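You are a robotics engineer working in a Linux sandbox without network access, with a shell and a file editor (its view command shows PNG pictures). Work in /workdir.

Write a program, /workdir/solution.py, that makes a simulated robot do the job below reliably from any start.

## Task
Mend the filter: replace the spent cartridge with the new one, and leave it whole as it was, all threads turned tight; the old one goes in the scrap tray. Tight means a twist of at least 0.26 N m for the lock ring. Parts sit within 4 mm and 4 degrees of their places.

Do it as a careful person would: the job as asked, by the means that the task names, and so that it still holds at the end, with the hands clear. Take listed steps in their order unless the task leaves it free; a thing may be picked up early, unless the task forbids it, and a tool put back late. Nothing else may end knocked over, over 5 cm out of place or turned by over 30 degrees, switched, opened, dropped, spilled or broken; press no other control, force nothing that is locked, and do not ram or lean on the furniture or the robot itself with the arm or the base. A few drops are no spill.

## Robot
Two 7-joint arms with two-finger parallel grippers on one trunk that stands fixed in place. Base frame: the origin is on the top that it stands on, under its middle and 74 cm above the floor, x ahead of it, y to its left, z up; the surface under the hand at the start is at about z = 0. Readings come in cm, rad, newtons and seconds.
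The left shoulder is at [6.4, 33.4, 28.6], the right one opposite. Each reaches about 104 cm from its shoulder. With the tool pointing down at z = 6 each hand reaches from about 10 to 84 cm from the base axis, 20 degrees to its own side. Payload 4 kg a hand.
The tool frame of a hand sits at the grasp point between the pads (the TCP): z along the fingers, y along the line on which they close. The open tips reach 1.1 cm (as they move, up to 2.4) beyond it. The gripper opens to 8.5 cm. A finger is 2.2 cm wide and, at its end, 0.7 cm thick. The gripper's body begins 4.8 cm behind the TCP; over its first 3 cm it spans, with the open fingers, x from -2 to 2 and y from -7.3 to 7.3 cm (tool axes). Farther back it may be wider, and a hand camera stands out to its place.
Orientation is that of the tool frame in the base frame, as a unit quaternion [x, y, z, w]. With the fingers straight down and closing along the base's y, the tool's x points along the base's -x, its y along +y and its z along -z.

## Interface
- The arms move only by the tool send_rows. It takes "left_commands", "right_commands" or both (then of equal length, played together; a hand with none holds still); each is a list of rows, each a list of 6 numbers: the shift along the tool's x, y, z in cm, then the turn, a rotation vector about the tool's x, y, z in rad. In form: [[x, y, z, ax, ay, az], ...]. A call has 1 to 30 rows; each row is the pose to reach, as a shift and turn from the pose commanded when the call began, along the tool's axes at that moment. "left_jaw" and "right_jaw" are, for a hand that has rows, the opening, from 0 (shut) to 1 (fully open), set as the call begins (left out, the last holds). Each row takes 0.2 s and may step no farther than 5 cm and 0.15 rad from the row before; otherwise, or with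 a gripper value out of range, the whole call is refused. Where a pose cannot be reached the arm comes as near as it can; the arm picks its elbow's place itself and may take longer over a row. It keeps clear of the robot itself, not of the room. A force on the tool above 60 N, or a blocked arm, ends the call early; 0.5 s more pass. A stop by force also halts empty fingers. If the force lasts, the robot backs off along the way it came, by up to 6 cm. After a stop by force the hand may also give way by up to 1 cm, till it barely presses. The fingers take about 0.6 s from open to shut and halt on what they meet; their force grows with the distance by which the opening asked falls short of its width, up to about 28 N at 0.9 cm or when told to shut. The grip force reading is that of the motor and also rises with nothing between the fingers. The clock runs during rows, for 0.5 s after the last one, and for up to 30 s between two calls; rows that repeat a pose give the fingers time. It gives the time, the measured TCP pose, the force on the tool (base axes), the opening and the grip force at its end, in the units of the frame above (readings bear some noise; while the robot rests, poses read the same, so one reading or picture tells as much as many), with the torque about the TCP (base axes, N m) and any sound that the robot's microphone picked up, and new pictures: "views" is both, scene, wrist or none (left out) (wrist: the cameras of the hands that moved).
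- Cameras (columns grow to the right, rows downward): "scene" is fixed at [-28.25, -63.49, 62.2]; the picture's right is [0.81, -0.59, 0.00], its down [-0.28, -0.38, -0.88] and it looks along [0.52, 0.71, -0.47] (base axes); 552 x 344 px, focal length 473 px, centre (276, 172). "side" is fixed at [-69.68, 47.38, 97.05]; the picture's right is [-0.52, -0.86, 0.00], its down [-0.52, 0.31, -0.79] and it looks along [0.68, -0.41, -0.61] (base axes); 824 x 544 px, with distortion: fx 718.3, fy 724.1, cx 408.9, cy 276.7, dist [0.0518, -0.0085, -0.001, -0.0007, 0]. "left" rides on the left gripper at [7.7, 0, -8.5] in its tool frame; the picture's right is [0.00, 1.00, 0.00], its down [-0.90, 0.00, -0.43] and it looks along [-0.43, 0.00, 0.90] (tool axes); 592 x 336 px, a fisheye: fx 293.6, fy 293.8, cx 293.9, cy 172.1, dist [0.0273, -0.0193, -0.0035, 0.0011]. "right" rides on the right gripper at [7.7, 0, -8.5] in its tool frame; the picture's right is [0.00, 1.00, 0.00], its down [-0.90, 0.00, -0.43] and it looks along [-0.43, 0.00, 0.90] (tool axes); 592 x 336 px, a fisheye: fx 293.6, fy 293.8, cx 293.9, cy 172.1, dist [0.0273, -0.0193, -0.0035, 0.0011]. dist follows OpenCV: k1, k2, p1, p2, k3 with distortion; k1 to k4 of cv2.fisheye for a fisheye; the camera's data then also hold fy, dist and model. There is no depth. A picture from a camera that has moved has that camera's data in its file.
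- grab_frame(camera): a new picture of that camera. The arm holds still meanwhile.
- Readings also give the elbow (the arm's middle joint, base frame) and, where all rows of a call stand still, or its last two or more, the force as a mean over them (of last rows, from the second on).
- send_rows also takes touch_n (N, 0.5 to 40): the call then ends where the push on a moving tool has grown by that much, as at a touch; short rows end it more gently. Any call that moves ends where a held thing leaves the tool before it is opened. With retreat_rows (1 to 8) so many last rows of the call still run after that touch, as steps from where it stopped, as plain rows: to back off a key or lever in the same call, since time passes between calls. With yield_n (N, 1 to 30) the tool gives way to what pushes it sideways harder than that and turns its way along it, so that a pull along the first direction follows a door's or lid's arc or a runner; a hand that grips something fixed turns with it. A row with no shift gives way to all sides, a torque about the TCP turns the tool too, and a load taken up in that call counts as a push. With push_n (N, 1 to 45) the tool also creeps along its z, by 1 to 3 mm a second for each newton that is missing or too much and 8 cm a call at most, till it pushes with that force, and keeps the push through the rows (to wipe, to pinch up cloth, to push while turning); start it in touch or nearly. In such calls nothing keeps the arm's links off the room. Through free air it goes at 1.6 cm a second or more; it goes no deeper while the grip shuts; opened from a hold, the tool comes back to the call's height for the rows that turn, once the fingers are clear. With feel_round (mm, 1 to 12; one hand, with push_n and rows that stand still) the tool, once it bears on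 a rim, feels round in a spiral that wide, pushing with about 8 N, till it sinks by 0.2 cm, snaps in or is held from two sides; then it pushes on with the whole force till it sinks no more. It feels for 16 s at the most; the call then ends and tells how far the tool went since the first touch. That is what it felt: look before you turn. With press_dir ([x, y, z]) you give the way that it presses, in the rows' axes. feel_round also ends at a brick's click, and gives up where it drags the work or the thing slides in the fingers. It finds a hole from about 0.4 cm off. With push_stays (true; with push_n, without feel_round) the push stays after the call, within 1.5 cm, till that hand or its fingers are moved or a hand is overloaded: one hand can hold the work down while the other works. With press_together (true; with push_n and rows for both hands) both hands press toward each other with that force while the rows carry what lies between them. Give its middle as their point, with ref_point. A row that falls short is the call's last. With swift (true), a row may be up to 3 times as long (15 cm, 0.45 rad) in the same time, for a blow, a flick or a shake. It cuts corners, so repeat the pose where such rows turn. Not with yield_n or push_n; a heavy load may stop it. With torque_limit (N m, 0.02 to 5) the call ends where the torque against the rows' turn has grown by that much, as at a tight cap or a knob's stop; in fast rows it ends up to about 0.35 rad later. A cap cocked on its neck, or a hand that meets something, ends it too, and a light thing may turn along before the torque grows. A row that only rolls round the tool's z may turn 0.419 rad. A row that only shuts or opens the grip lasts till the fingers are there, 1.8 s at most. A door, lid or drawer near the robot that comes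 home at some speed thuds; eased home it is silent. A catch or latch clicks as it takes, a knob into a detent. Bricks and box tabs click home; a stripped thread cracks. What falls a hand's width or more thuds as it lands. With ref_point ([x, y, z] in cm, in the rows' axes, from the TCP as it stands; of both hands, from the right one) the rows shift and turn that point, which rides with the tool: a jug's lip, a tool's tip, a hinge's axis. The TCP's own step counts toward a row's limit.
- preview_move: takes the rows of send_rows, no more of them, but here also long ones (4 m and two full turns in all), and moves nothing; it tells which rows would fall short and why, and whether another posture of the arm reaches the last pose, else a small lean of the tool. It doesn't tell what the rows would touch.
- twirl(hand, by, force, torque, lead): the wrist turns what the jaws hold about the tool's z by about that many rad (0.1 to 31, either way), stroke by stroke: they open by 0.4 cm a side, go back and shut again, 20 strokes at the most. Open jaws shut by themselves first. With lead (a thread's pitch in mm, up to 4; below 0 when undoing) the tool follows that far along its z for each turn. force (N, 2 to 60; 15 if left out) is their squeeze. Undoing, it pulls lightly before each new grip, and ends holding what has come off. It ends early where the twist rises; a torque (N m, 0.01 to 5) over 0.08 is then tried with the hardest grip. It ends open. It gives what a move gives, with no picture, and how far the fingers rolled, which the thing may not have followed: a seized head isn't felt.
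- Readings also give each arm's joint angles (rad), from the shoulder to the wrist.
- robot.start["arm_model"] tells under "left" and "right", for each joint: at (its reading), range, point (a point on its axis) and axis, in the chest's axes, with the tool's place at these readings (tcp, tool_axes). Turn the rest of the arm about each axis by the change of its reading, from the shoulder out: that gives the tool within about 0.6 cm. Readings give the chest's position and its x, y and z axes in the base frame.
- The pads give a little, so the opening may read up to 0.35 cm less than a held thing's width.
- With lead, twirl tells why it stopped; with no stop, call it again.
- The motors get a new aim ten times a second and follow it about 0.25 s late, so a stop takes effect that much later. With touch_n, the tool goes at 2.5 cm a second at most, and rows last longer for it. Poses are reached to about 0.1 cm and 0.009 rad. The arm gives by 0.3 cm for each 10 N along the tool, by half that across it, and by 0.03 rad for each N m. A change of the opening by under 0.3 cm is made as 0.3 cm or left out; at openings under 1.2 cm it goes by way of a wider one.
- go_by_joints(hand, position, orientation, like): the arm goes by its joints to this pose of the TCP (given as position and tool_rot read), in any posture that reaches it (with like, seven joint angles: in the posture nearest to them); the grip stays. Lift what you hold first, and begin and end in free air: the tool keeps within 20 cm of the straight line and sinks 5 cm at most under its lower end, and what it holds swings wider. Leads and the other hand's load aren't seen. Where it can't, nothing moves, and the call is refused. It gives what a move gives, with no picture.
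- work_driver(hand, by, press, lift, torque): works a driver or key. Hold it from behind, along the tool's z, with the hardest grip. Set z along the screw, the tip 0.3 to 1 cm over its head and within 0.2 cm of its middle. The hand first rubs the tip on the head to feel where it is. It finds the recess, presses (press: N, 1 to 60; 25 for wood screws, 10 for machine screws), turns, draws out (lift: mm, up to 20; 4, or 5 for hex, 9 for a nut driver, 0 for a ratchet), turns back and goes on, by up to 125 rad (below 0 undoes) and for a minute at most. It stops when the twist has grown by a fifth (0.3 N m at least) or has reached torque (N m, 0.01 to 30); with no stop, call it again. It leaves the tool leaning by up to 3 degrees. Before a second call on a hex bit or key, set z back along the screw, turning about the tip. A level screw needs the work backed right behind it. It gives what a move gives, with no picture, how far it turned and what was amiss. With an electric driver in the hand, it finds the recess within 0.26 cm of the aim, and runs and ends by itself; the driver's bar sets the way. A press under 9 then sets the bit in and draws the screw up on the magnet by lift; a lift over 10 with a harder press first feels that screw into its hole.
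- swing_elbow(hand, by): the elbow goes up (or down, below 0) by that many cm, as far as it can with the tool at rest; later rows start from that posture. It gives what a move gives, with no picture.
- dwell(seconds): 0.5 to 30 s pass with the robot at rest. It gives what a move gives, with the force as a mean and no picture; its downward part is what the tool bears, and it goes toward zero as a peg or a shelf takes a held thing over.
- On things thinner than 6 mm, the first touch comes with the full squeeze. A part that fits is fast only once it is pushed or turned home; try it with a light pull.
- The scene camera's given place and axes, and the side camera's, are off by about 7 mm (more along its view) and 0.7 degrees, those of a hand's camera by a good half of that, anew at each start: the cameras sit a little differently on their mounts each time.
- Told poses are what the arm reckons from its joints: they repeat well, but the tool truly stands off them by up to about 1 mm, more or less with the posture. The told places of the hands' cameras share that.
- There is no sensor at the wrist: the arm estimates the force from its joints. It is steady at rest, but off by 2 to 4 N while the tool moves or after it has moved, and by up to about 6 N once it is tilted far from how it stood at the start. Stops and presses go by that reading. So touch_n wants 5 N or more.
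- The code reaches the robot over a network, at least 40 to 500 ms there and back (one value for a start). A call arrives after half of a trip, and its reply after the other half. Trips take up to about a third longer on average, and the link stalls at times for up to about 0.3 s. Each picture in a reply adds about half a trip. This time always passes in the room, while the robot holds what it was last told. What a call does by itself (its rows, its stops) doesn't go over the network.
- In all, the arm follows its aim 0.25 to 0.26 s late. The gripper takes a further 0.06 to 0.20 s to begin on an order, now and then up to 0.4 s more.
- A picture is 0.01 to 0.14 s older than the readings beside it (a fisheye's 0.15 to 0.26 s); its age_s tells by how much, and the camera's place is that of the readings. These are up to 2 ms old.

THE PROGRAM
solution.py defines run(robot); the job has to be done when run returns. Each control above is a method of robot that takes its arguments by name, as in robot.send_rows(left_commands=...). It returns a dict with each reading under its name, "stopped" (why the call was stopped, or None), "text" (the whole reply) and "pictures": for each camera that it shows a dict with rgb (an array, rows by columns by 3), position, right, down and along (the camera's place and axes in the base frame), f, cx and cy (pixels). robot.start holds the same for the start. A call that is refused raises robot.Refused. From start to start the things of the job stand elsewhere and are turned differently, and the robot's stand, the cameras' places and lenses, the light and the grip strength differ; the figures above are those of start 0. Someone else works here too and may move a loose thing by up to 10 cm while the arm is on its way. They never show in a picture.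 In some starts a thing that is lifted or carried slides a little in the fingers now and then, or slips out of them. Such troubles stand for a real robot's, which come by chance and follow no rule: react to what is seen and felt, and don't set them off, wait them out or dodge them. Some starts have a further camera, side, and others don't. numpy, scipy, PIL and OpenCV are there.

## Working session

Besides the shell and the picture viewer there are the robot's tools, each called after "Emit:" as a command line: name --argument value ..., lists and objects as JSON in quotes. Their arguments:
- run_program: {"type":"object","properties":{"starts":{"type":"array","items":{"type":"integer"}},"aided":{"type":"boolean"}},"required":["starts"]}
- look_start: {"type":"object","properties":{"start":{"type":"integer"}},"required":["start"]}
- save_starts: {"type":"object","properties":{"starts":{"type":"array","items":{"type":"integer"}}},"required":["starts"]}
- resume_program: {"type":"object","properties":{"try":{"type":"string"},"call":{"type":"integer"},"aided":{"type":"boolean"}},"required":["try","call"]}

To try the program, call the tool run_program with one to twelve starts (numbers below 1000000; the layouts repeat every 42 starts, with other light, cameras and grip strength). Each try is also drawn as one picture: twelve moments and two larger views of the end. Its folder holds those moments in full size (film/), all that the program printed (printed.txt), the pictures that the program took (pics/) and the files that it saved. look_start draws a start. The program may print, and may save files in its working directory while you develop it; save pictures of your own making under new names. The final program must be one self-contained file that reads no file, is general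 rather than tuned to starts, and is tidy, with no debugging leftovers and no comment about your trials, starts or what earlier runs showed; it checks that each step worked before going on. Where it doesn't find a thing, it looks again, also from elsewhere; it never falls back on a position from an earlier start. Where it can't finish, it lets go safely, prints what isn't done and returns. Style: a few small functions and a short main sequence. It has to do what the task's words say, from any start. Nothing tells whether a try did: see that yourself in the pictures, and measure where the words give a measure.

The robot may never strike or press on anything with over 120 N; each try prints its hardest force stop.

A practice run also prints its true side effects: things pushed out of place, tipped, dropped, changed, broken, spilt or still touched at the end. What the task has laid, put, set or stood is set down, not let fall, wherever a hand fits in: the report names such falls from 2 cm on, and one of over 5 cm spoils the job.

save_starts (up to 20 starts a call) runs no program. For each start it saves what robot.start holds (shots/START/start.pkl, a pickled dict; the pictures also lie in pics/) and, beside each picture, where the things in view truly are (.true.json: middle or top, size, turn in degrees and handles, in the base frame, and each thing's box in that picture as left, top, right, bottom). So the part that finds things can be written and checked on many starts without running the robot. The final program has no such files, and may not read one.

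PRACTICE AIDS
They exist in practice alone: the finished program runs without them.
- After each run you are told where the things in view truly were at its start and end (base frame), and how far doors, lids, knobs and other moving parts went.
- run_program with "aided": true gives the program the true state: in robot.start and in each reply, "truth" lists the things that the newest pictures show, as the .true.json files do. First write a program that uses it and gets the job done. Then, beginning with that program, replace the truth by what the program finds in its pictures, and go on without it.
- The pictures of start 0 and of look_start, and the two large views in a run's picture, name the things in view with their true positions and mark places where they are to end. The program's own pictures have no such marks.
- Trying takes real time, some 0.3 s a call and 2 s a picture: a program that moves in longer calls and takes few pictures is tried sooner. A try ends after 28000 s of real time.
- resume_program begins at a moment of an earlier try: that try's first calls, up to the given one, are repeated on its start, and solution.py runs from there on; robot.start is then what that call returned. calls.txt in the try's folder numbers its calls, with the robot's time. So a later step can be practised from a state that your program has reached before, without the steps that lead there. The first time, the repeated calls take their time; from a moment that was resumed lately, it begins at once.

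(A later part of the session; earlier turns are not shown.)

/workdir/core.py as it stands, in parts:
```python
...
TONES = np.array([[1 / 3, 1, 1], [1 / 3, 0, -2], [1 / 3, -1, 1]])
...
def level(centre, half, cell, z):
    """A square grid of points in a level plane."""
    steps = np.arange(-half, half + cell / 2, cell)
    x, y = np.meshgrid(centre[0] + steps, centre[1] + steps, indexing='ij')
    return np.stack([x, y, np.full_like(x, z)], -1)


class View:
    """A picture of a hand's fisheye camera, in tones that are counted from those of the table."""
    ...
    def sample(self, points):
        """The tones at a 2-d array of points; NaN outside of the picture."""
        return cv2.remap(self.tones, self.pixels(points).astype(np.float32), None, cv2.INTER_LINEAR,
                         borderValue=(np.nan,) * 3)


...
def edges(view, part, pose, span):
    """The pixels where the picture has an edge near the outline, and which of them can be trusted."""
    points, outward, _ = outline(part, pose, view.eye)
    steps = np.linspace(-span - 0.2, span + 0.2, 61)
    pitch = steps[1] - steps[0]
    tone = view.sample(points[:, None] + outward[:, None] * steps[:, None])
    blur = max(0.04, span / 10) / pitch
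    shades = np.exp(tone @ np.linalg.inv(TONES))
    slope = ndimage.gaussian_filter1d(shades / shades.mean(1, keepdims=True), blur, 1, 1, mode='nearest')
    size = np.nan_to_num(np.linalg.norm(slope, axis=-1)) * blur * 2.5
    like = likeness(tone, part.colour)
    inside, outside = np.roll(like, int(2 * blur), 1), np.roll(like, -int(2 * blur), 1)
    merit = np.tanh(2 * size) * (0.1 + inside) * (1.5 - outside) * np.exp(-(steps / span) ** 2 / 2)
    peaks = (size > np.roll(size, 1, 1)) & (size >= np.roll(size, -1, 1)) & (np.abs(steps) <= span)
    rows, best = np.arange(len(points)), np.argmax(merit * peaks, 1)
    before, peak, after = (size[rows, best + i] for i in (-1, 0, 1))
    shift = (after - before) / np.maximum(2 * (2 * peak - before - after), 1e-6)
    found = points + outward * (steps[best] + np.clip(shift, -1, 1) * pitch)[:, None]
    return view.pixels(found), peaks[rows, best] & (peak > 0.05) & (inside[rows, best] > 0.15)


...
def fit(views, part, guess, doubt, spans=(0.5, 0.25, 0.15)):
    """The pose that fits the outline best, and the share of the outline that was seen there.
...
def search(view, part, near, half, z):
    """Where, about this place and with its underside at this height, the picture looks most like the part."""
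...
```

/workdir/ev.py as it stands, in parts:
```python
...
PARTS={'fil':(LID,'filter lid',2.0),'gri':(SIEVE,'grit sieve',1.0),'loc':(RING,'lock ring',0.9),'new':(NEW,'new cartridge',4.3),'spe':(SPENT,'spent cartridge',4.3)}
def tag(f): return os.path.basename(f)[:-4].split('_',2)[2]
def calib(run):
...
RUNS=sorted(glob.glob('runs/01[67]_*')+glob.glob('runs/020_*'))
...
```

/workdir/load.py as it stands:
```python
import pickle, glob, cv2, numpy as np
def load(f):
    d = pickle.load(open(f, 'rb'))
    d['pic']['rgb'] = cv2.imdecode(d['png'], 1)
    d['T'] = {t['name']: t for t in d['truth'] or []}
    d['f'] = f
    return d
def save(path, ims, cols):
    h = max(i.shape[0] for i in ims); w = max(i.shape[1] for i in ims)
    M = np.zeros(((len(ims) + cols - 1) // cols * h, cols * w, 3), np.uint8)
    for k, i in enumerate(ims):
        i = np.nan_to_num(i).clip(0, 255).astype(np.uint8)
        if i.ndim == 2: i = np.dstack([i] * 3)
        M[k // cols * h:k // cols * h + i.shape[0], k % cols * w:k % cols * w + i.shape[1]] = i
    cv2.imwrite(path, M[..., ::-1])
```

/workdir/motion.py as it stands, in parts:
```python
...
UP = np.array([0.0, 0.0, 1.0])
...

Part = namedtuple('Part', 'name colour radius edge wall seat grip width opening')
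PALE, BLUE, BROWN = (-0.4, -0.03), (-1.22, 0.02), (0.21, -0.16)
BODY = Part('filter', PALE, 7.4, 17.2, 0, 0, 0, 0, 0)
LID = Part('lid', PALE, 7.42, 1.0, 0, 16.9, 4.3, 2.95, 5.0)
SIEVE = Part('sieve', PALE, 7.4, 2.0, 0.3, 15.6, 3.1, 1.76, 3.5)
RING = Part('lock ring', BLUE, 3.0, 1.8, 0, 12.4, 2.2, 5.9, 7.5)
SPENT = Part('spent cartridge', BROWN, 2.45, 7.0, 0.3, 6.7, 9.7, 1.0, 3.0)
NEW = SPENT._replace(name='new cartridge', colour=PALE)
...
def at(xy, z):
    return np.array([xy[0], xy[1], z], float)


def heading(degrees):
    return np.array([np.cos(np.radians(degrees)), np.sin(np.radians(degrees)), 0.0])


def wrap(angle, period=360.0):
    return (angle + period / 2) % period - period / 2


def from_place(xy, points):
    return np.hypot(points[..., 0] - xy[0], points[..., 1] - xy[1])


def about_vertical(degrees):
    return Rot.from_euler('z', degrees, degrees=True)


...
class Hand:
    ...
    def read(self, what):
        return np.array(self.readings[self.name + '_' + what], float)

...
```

```bash
cd /workdir && python - <<'E'
s=open('vision.py').read()
s=s.replace("steps = np.linspace(-span - 0.2, span + 0.2, 61)","steps = np.linspace(-span - 0.3, span + 0.3, 71)")
s=s.replace("inside, outside = np.roll(like, int(2 * blur), 1), np.roll(like, -int(2 * blur), 1)","inside, outside = (np.roll(like, int(way * max(0.2, span / 5) / pitch), 1) for way in (1, -1))")
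s+='''

def turn_of(view, part, pose):
    """The direction of a part's tab or spokes, and how clearly they stand out."""
    count, height, inner, outer, beside = part.spokes
    angles = np.arange(0, 360, 1.5)
    along, across = (np.array([heading(a + shift) for a in angles])[:, None] for shift in (0, 90))
    line = along * np.linspace(inner, outer, 12)[:, None] + UP * height
    lean = Rot.from_rotvec([pose[3], pose[4], 0]).as_matrix().T
    left, middle, right = (view.sample(pose[:3] + (line + across * beside * k) @ lean)[..., 0] for k in (-1, 0, 1))
    contrast = np.nan_to_num(middle - (left + right) / 2).mean(1).reshape(count, -1).mean(0)
    contrast = np.abs(ndimage.gaussian_filter1d(contrast - np.median(contrast), 1, mode='wrap'))
    return angles[np.argmax(contrast)], contrast.max()
'''
open('vision.py','w').write(s)
s=open('motion.py').read()
s=s.replace("grip width opening')","grip width opening spokes', defaults=[None])")
s=s.replace("3.1, 1.76, 3.5)","3.1, 1.76, 3.5, (6, 0.3, 1.8, 5.0, 0.4))")
s=s.replace("9.7, 1.0, 3.0)","9.7, 1.0, 3.0, (2, 8.6, 0.3, 1.35, 0.65))")
open('motion.py','w').write(s)
E
cat motion.py vision.py > core.py; cat > ev3.py <<'E'
from ev import *
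res=collections.defaultdict(list)
for run in RUNS:
    C=calib(run)
    for f in sorted(glob.glob(run+'/v*.pkl')):
        t=tag(f); a=t.split('_')
        if len(a)<2 or a[0] not in ('far','near','left','seek','body') or a[1] in ('fil','loc'): continue
        d=load(f); mount,wood,e0=C[d['hand']]
        v=View(d['pic'],mount,wood)
        part,name,half=PARTS[a[1]]
        if a[0]=='body':
            T=d['T']['water filter']; c=at(T['centre'],part.seat)+heading(T['yaw']+90)*1.5; key=t
        else:
            if name not in d['T']: continue
            T=d['T'][name]; c=np.array(T['centre'])-UP*half; key=t+('F' if c[2]>3 else 'T')
        g,sc=search(v,part,c,1,c[2])
        p,sh=fit([v],part,g,[.5,.5,0,0,0])
        an,ct=turn_of(v,part,p)
        res[key].append((wrap(an-T['yaw'],360/part.spokes[0]),ct,sh))
for k,r in sorted(res.items()):
    A=np.array(r); print('%-10s'%k,A[:,0].round(0),'contrast',np.sort(A[:,1])[[0,len(A)//2,-1]],'share',A[:,2].min().round(2))
E
python ev3.py 2>&1 | grep -v Warn
```

```text
body_gri   [-27. -30.  16.  28. -16.  -4.] contrast [0.   0.   0.01] share 0.41
body_new   [-15.  63. -10.  80.  84.  86. -78.  -8.  86. -72.] contrast [0.02 0.04 0.05] share 0.36
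far_griF   [ 0.  0.  0.  2.  0.  0. -2.  0.  2.  0.  0.  0.] contrast [0.07 0.1  0.11] share 0.79
far_griT   [-0.  0. -2.  1. -1.  0.  0.] contrast [0.06 0.07 0.09] share 0.99
far_newT   [ 4.  3.  1. -2.  2.  2.  1. -0. -1. -2.] contrast [0.11 0.21 0.27] share 0.93
far_speF   [ 0.  0.  1.  0.  3.  0.  2. -2. -0.  0.  0.] contrast [0.26 0.27 0.31] share 0.9
left_griF  [ 0. -2. -0.  0. -1.] contrast [0.1  0.12 0.13] share 0.77
left_griT  [ 0. -0.  0.  0.  0. -2.  0.  2.  1. -1.  0.] contrast [0.11 0.13 0.15] share 1.0
left_newF  [ 2. -2.  2. -2.  2.  2.  3.  2.] contrast [0.08 0.17 0.2 ] share 0.89
left_speT  [-3. -3.  2.  0.  2.  0.  0.  0. -3. -2.] contrast [0.2  0.26 0.28] share 0.88
near_griF  [ 0.  0.  0.  0.  0.  0. -2.  0.  2.  0.  0.  0.] contrast [0.1  0.12 0.12] share 0.72
near_griT  [-0.  0. -2.  1. -1.  0.  0.] contrast [0.12 0.14 0.15] share 1.0
near_newT  [ 0.  4.  0.  3.  2.  1.  1.  4. -2.] contrast [0.12 0.17 0.28] share 0.86
near_speF  [-2.  0. -0.  0.  0.  2.  2.  0. -0. -2.  0.] contrast [0.3  0.34 0.35] share 0.93
seek_newT  [ 0. 43. -7. -6.] contrast [0.04 0.17 0.21] share 0.47
```

```bash
cd /workdir && python - <<'E'
s=open('vision.py').read()
s=s[:s.index('def turn_of(')]
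s+='''def turn_of(view, part, pose):
    """The direction of a part's tab or spokes, and how clearly they stand out."""
    count, height, inner, outer, beside = part.spokes
    along, across = np.meshgrid(np.linspace(inner, outer, 12), np.linspace(-beside, beside, 19))
    patch = np.stack([along, across, np.full_like(along, height)], -1).reshape(-1, 3)
    lean = Rot.from_rotvec([pose[3], pose[4], 0])
    points = np.array([(lean * about_vertical(angle)).apply(patch) for angle in range(360)])
    profile = view.sample(pose[:3] + points)[..., 0].reshape(360, 19, 12).mean(2)
    sharpness = np.sqrt(np.nan_to_num(np.diff(profile) ** 2) @ np.hanning(20)[1:-1]).reshape(count, -1).mean(0)
    sharpness = ndimage.gaussian_filter1d(sharpness, 6 / count, mode='wrap')
    return float(np.argmax(sharpness)), sharpness.max() - np.median(sharpness)
'''
open('vision.py','w').write(s)
s=open('motion.py').read()
s=s.replace("(2, 8.6, 0.3, 1.35, 0.65)","(2, 8.6, -1.2, 1.2, 1.0)")
open('motion.py','w').write(s)
E
cat motion.py vision.py > core.py;python ev3.py 2>&1 | grep -v Warn
```

```text
body_gri   [-21.   0.   0.   2.  17.  21.] contrast [0. 0. 0.] share 0.41
body_new   [-80.  79. -77. -90. -90.  86. -84.  88.  85.  88.] contrast [0.01 0.02 0.03] share 0.36
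far_griF   [ 0.  1. -1.  1.  1. -1. -1.  0.  1.  0. -1.  0.] contrast [0.03 0.03 0.04] share 0.79
far_griT   [-1.  0.  0.  1.  0.  0.  0.] contrast [0.02 0.02 0.03] share 0.99
far_newT   [ 1. -1.  1.  0.  0.  0.  1.  0.  1. -1.] contrast [0.06 0.11 0.14] share 0.93
far_speF   [ 0. -1.  1.  0.  1.  1.  1.  0. -1.  0.  0.] contrast [0.15 0.18 0.2 ] share 0.9
left_griF  [ 0. -1.  0.  0.  0.] contrast [0.03 0.04 0.04] share 0.77
left_griT  [-1.  0.  0.  0.  0. -1.  0.  1.  1. -1.  0.] contrast [0.03 0.04 0.06] share 1.0
left_newF  [-1. -1. -1. -1.  1.  1.  0.  0.] contrast [0.05 0.11 0.14] share 0.89
left_speT  [1. 1. 1. 1. 1. 2. 2. 1. 1. 1.] contrast [0.18 0.22 0.25] share 0.88
near_griF  [ 0.  1.  0.  1.  0.  0. -1.  0.  1.  0.  0.  0.] contrast [0.03 0.04 0.04] share 0.72
near_griT  [ 0.  0. -1.  1. -1.  0.  0.] contrast [0.03 0.05 0.06] share 1.0
near_newT  [-1. -2. -2. -2. -1.  1.  2.  0. -1.] contrast [0.07 0.1  0.16] share 0.86
near_speF  [-1. -1. -1. -1.  0.  2.  1.  0. -1. -1.  0.] contrast [0.19 0.22 0.24] share 0.93
seek_newT  [  1. -16. -87.  -2.] contrast [0.01 0.09 0.11] share 0.47
```

```bash
cd /workdir && cat > table.py <<'E'


CELL = 0.5
TABLE = level((15, 0), 42, CELL, 0)


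def is_wood(tone):
    light, warm, red = np.moveaxis(tone, -1, 0)
    return (light > -0.9) & (warm > -0.24) & (warm < 0.18) & (np.abs(red) < 0.15)


def is_red(tone):
    return (tone[..., 2] > 0.3) & (tone[..., 1] > 0)


def distance_to(taken):
    return ndimage.distance_transform_edt(~ndimage.binary_opening(taken, np.ones((2, 2)))) * CELL


def locate_tray(view, near):
    """The middle of the red tray, if it shows in full about this place."""
    grid = level(near, 24, 0.25, 2.5)
    labels, count = ndimage.label(ndimage.binary_opening(is_red(view.sample(grid)), np.ones((3, 3))))
    found = []
    for label in range(1, count + 1):
        middle, sides, _ = cv2.minAreaRect(grid[labels == label][:, :2].astype(np.float32))
        if 10 < min(sides) < 13.5 and 12 < max(sides) < 15.5:
            found.append(at(middle, TRAY_FLOOR))
    return min(found, key=lambda place: from_place(near, place), default=None)


class Plan:
    """The table seen from above: how far it is to the nearest thing, at each of a few heights."""

    def __init__(self, surveys, others, hands):
        bare = np.where(TABLE[..., 1] < 0, *(is_wood(view.sample(TABLE)) for view in surveys))
        self.free = {0: distance_to(~bare)}
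        for z in (5, 12):
            tones = np.array([view.sample(TABLE + UP * z) for view in surveys + others])
            self.free[z] = distance_to(~(is_wood(tones) | is_red(tones) & (z > 0)).any(0))
        self.add((0, 0), 7.0, 100)
        for hand in hands:
            self.add(hand.shoulder, 9.5, 100)

    def add(self, xy, radius, height):
        for z, free in self.free.items():
            if z <= height:
                np.minimum(free, from_place(xy, TABLE) - radius, out=free)

    def distance(self, points, z):
        cells = np.moveaxis(points - TABLE[0, 0], -1, 0)[:2] / CELL
        return ndimage.map_coordinates(self.free[z], cells.reshape(2, -1), order=1).reshape(cells.shape[1:])

    def room(self, points, yaw):
        """How far the hand stays from other things, with its fingers down at these points."""
        wide = [(0, 7.3), (0, -7.3), (-9.8, 0), (-8.5, 2.5), (-8.5, -2.5), (6.3, 0)]
        wide += [(x, y) for x in (-4.6, 4.6) for y in (-4.6, 4.6)]
        reach = np.array([points + heading(yaw) * x + heading(yaw + 90) * y for x, y in wide])
        return self.distance(reach, 5 if np.min(points[..., 2]) < 7 else 12).min(0)
E
sed -i 's/^PALE, BLUE, BROWN/TRAY_FLOOR = 0.4\nPALE, BLUE, BROWN/' motion.py; cat motion.py vision.py table.py > core.py; cat > ev4.py <<'E'
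from ev import *
H=collections.namedtuple('H','shoulder')
ims=[]
for run in RUNS[:1]+RUNS[2:3]+RUNS[5:7]+RUNS[8:]:
    C=calib(run)
    V=lambda f:View(load(f)['pic'],*C[load(f)['hand']][:2])
    S=[V(glob.glob(f'{run}/v*_{h}_survey.pkl')[0]) for h in ('right','left')]
    O=[V(f) for f in glob.glob(f'{run}/v*_cal.pkl')]
    P=Plan(S,O,[H((6.3,33.4)),H((6.3,-33.4))])
    T=load(glob.glob(f'{run}/v*_left_survey.pkl')[0])['T']['scrap tray']
    print(run,[None if (q:=locate_tray(v,(19,19))) is None else (q-T['centre'])[:2].round(1).tolist() for v in S+O])
    rgb=np.where((TABLE[...,1]<0)[...,None],*[np.exp((v.sample(TABLE)+v.wood)@np.linalg.inv(TONES))-8 for v in S])
    m=np.dstack([(P.free[z]<=0)*255 for z in (0,5,12)])
    ims+=[cv2.resize(np.nan_to_num(x).astype(np.float32)[::-1,::-1],None,fx=2,fy=2,interpolation=0) for x in (rgb,m)]
save('v/a.png',ims,4)
E
python ev4.py 2>&1 | grep -v Warn
```

```text
runs/016_start0 [None, [-0.1, -0.1], [0.1, -0.2], [-0.1, -0.1], [-0.1, -0.1], [0.1, -0.4], None, [-0.1, -0.2], [0.1, -0.2], [0.1, -0.1], [-0.1, -0.1], None]
runs/017_start1 [None, [0.1, 0.0], [0.1, -0.4], [0.2, -0.1], [0.1, -0.1], [0.2, -0.4], None, [0.2, -0.2], [0.1, -0.1], [0.1, -0.2], [0.1, -0.1], None]
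runs/017_start3 [None, [0.1, 0.1], [-0.1, -0.2], [0.1, -0.2], [0.0, -0.1], [-0.1, -0.4], None, [0.1, -0.2], [-0.1, -0.2], [-0.1, -0.1], [0.0, -0.4], None]
runs/017_start5 [None, [0.1, -0.2], [-0.1, -0.1], [0.4, -0.1], [0.2, -0.1], [-0.1, -0.1], None, [0.5, -0.4], [-0.1, -0.1], [-0.1, 0.0], [0.2, -0.1], None]
runs/020_start25 [None, [0.1, 0.2], [-0.2, -0.2], [-0.2, -0.2], [-0.4, -0.4], [-0.2, -0.2], None, [-0.3, -0.4], [-0.4, -0.4], [-0.4, -0.4], [-0.4, -0.4], None]
runs/020_start28 [None, [-0.1, 0.1], [0.1, -0.2], [0.0, -0.1], [-0.1, -0.1], [0.2, -0.2], None, [0.0, -0.1], [0.1, -0.2], [0.1, -0.2], [-0.1, -0.2], None]
runs/020_start7 [None, [0.0, 0.0], [0.2, -0.2], [-0.1, -0.2], [-0.2, -0.4], [0.2, -0.4], None, [-0.1, -0.4], [0.1, -0.2], [0.1, -0.2], [-0.4, -0.4], None]
runs/020_start9 [None, [0.1, 0.0], [-0.1, -0.2], [0.1, -0.1], [-0.1, -0.1], [-0.1, -0.4], None, [0.1, -0.1], [-0.2, -0.4], [-0.1, -0.2], [-0.1, -0.2], None]
```

View /workdir/v/a.png

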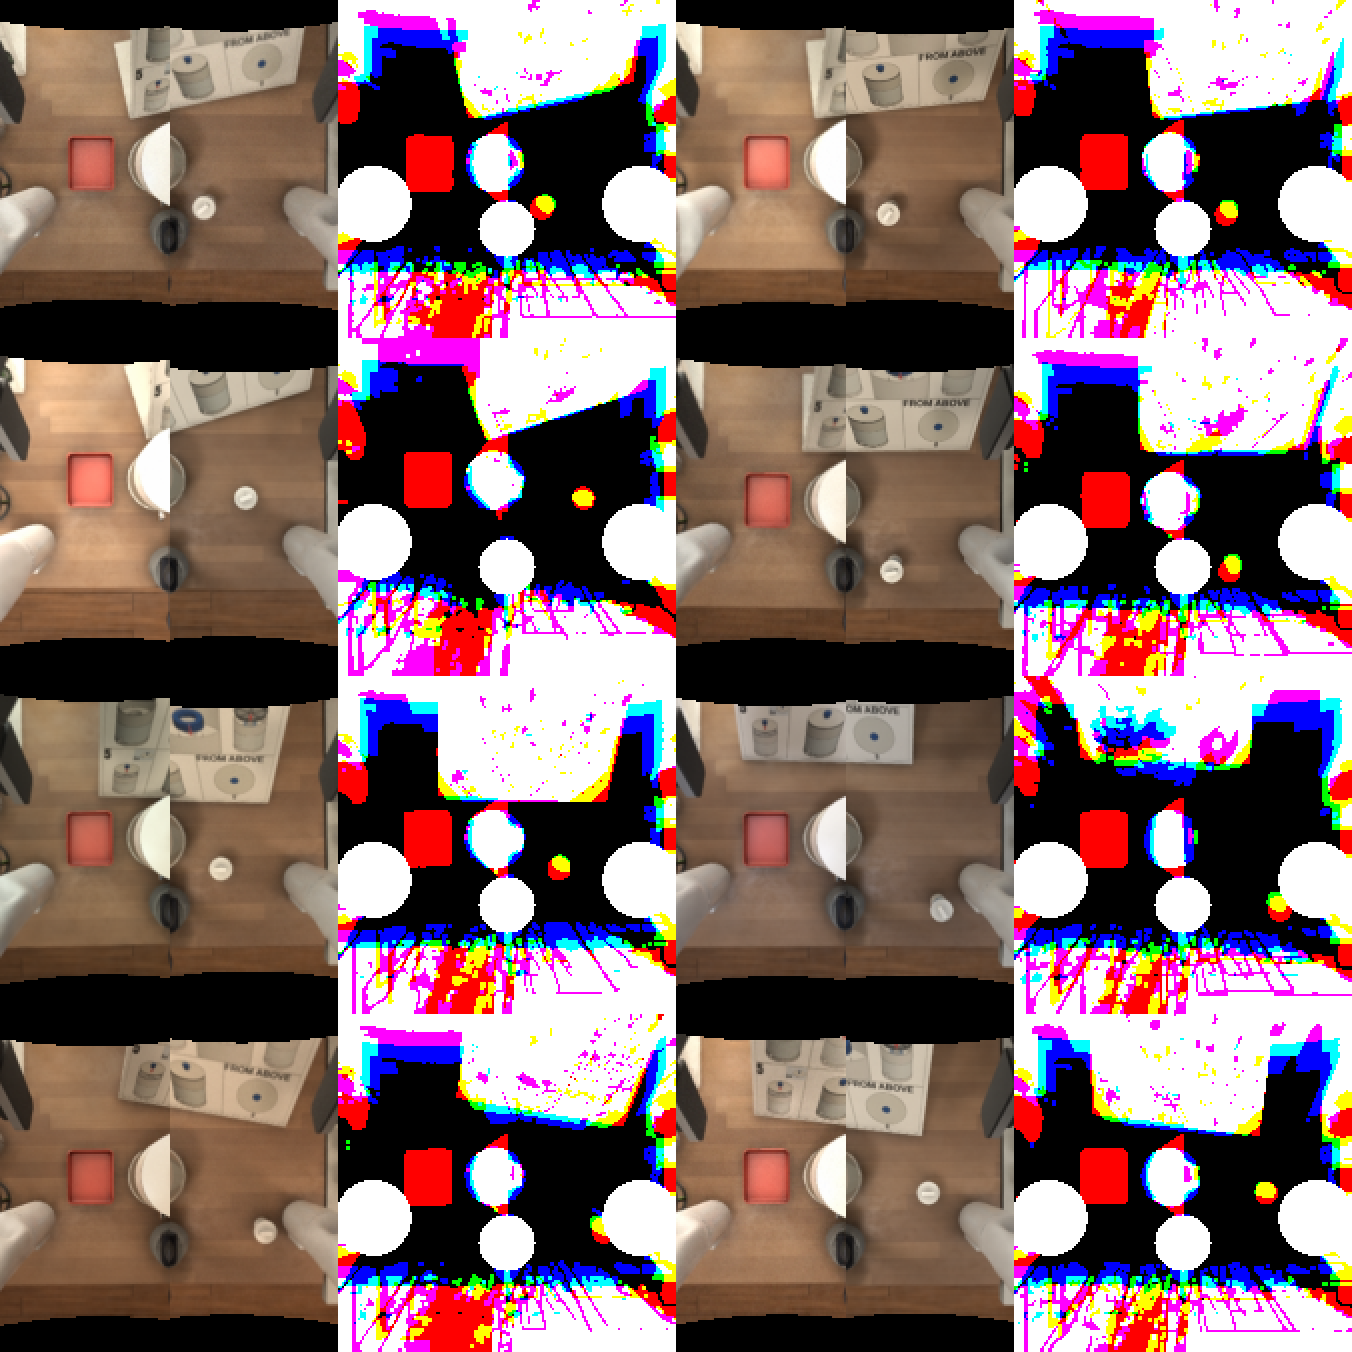

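```bash
cd /workdir && python - <<'E'
s=open('table.py').read()
old=s[s.index('    def __init__(self, surveys, others'):s.index('        self.add((0, 0), 7.0, 100)')]
new='''    def __init__(self, views, hands):
        bare = np.where(TABLE[..., 1] < 0, *(is_wood(view.sample(TABLE)) for view in views))
        self.free = {0: distance_to(~bare)}
        for z in (5, 12):
            behind = np.array([view.sample(TABLE + UP * z) for view in views])
            bare |= (is_wood(behind) | is_red(behind)).any(0)
            self.free[z] = distance_to(~bare)
'''
s=s.replace(old,new)
open('table.py','w').write(s)
E
cat motion.py vision.py table.py > core.py; sed -i 's/Plan(S,O,/Plan(S,/; s/^    print(run,\[None.*$//' ev4.py; python ev4.py 2>&1 | grep -v Warn
```

```text
(no output)
```

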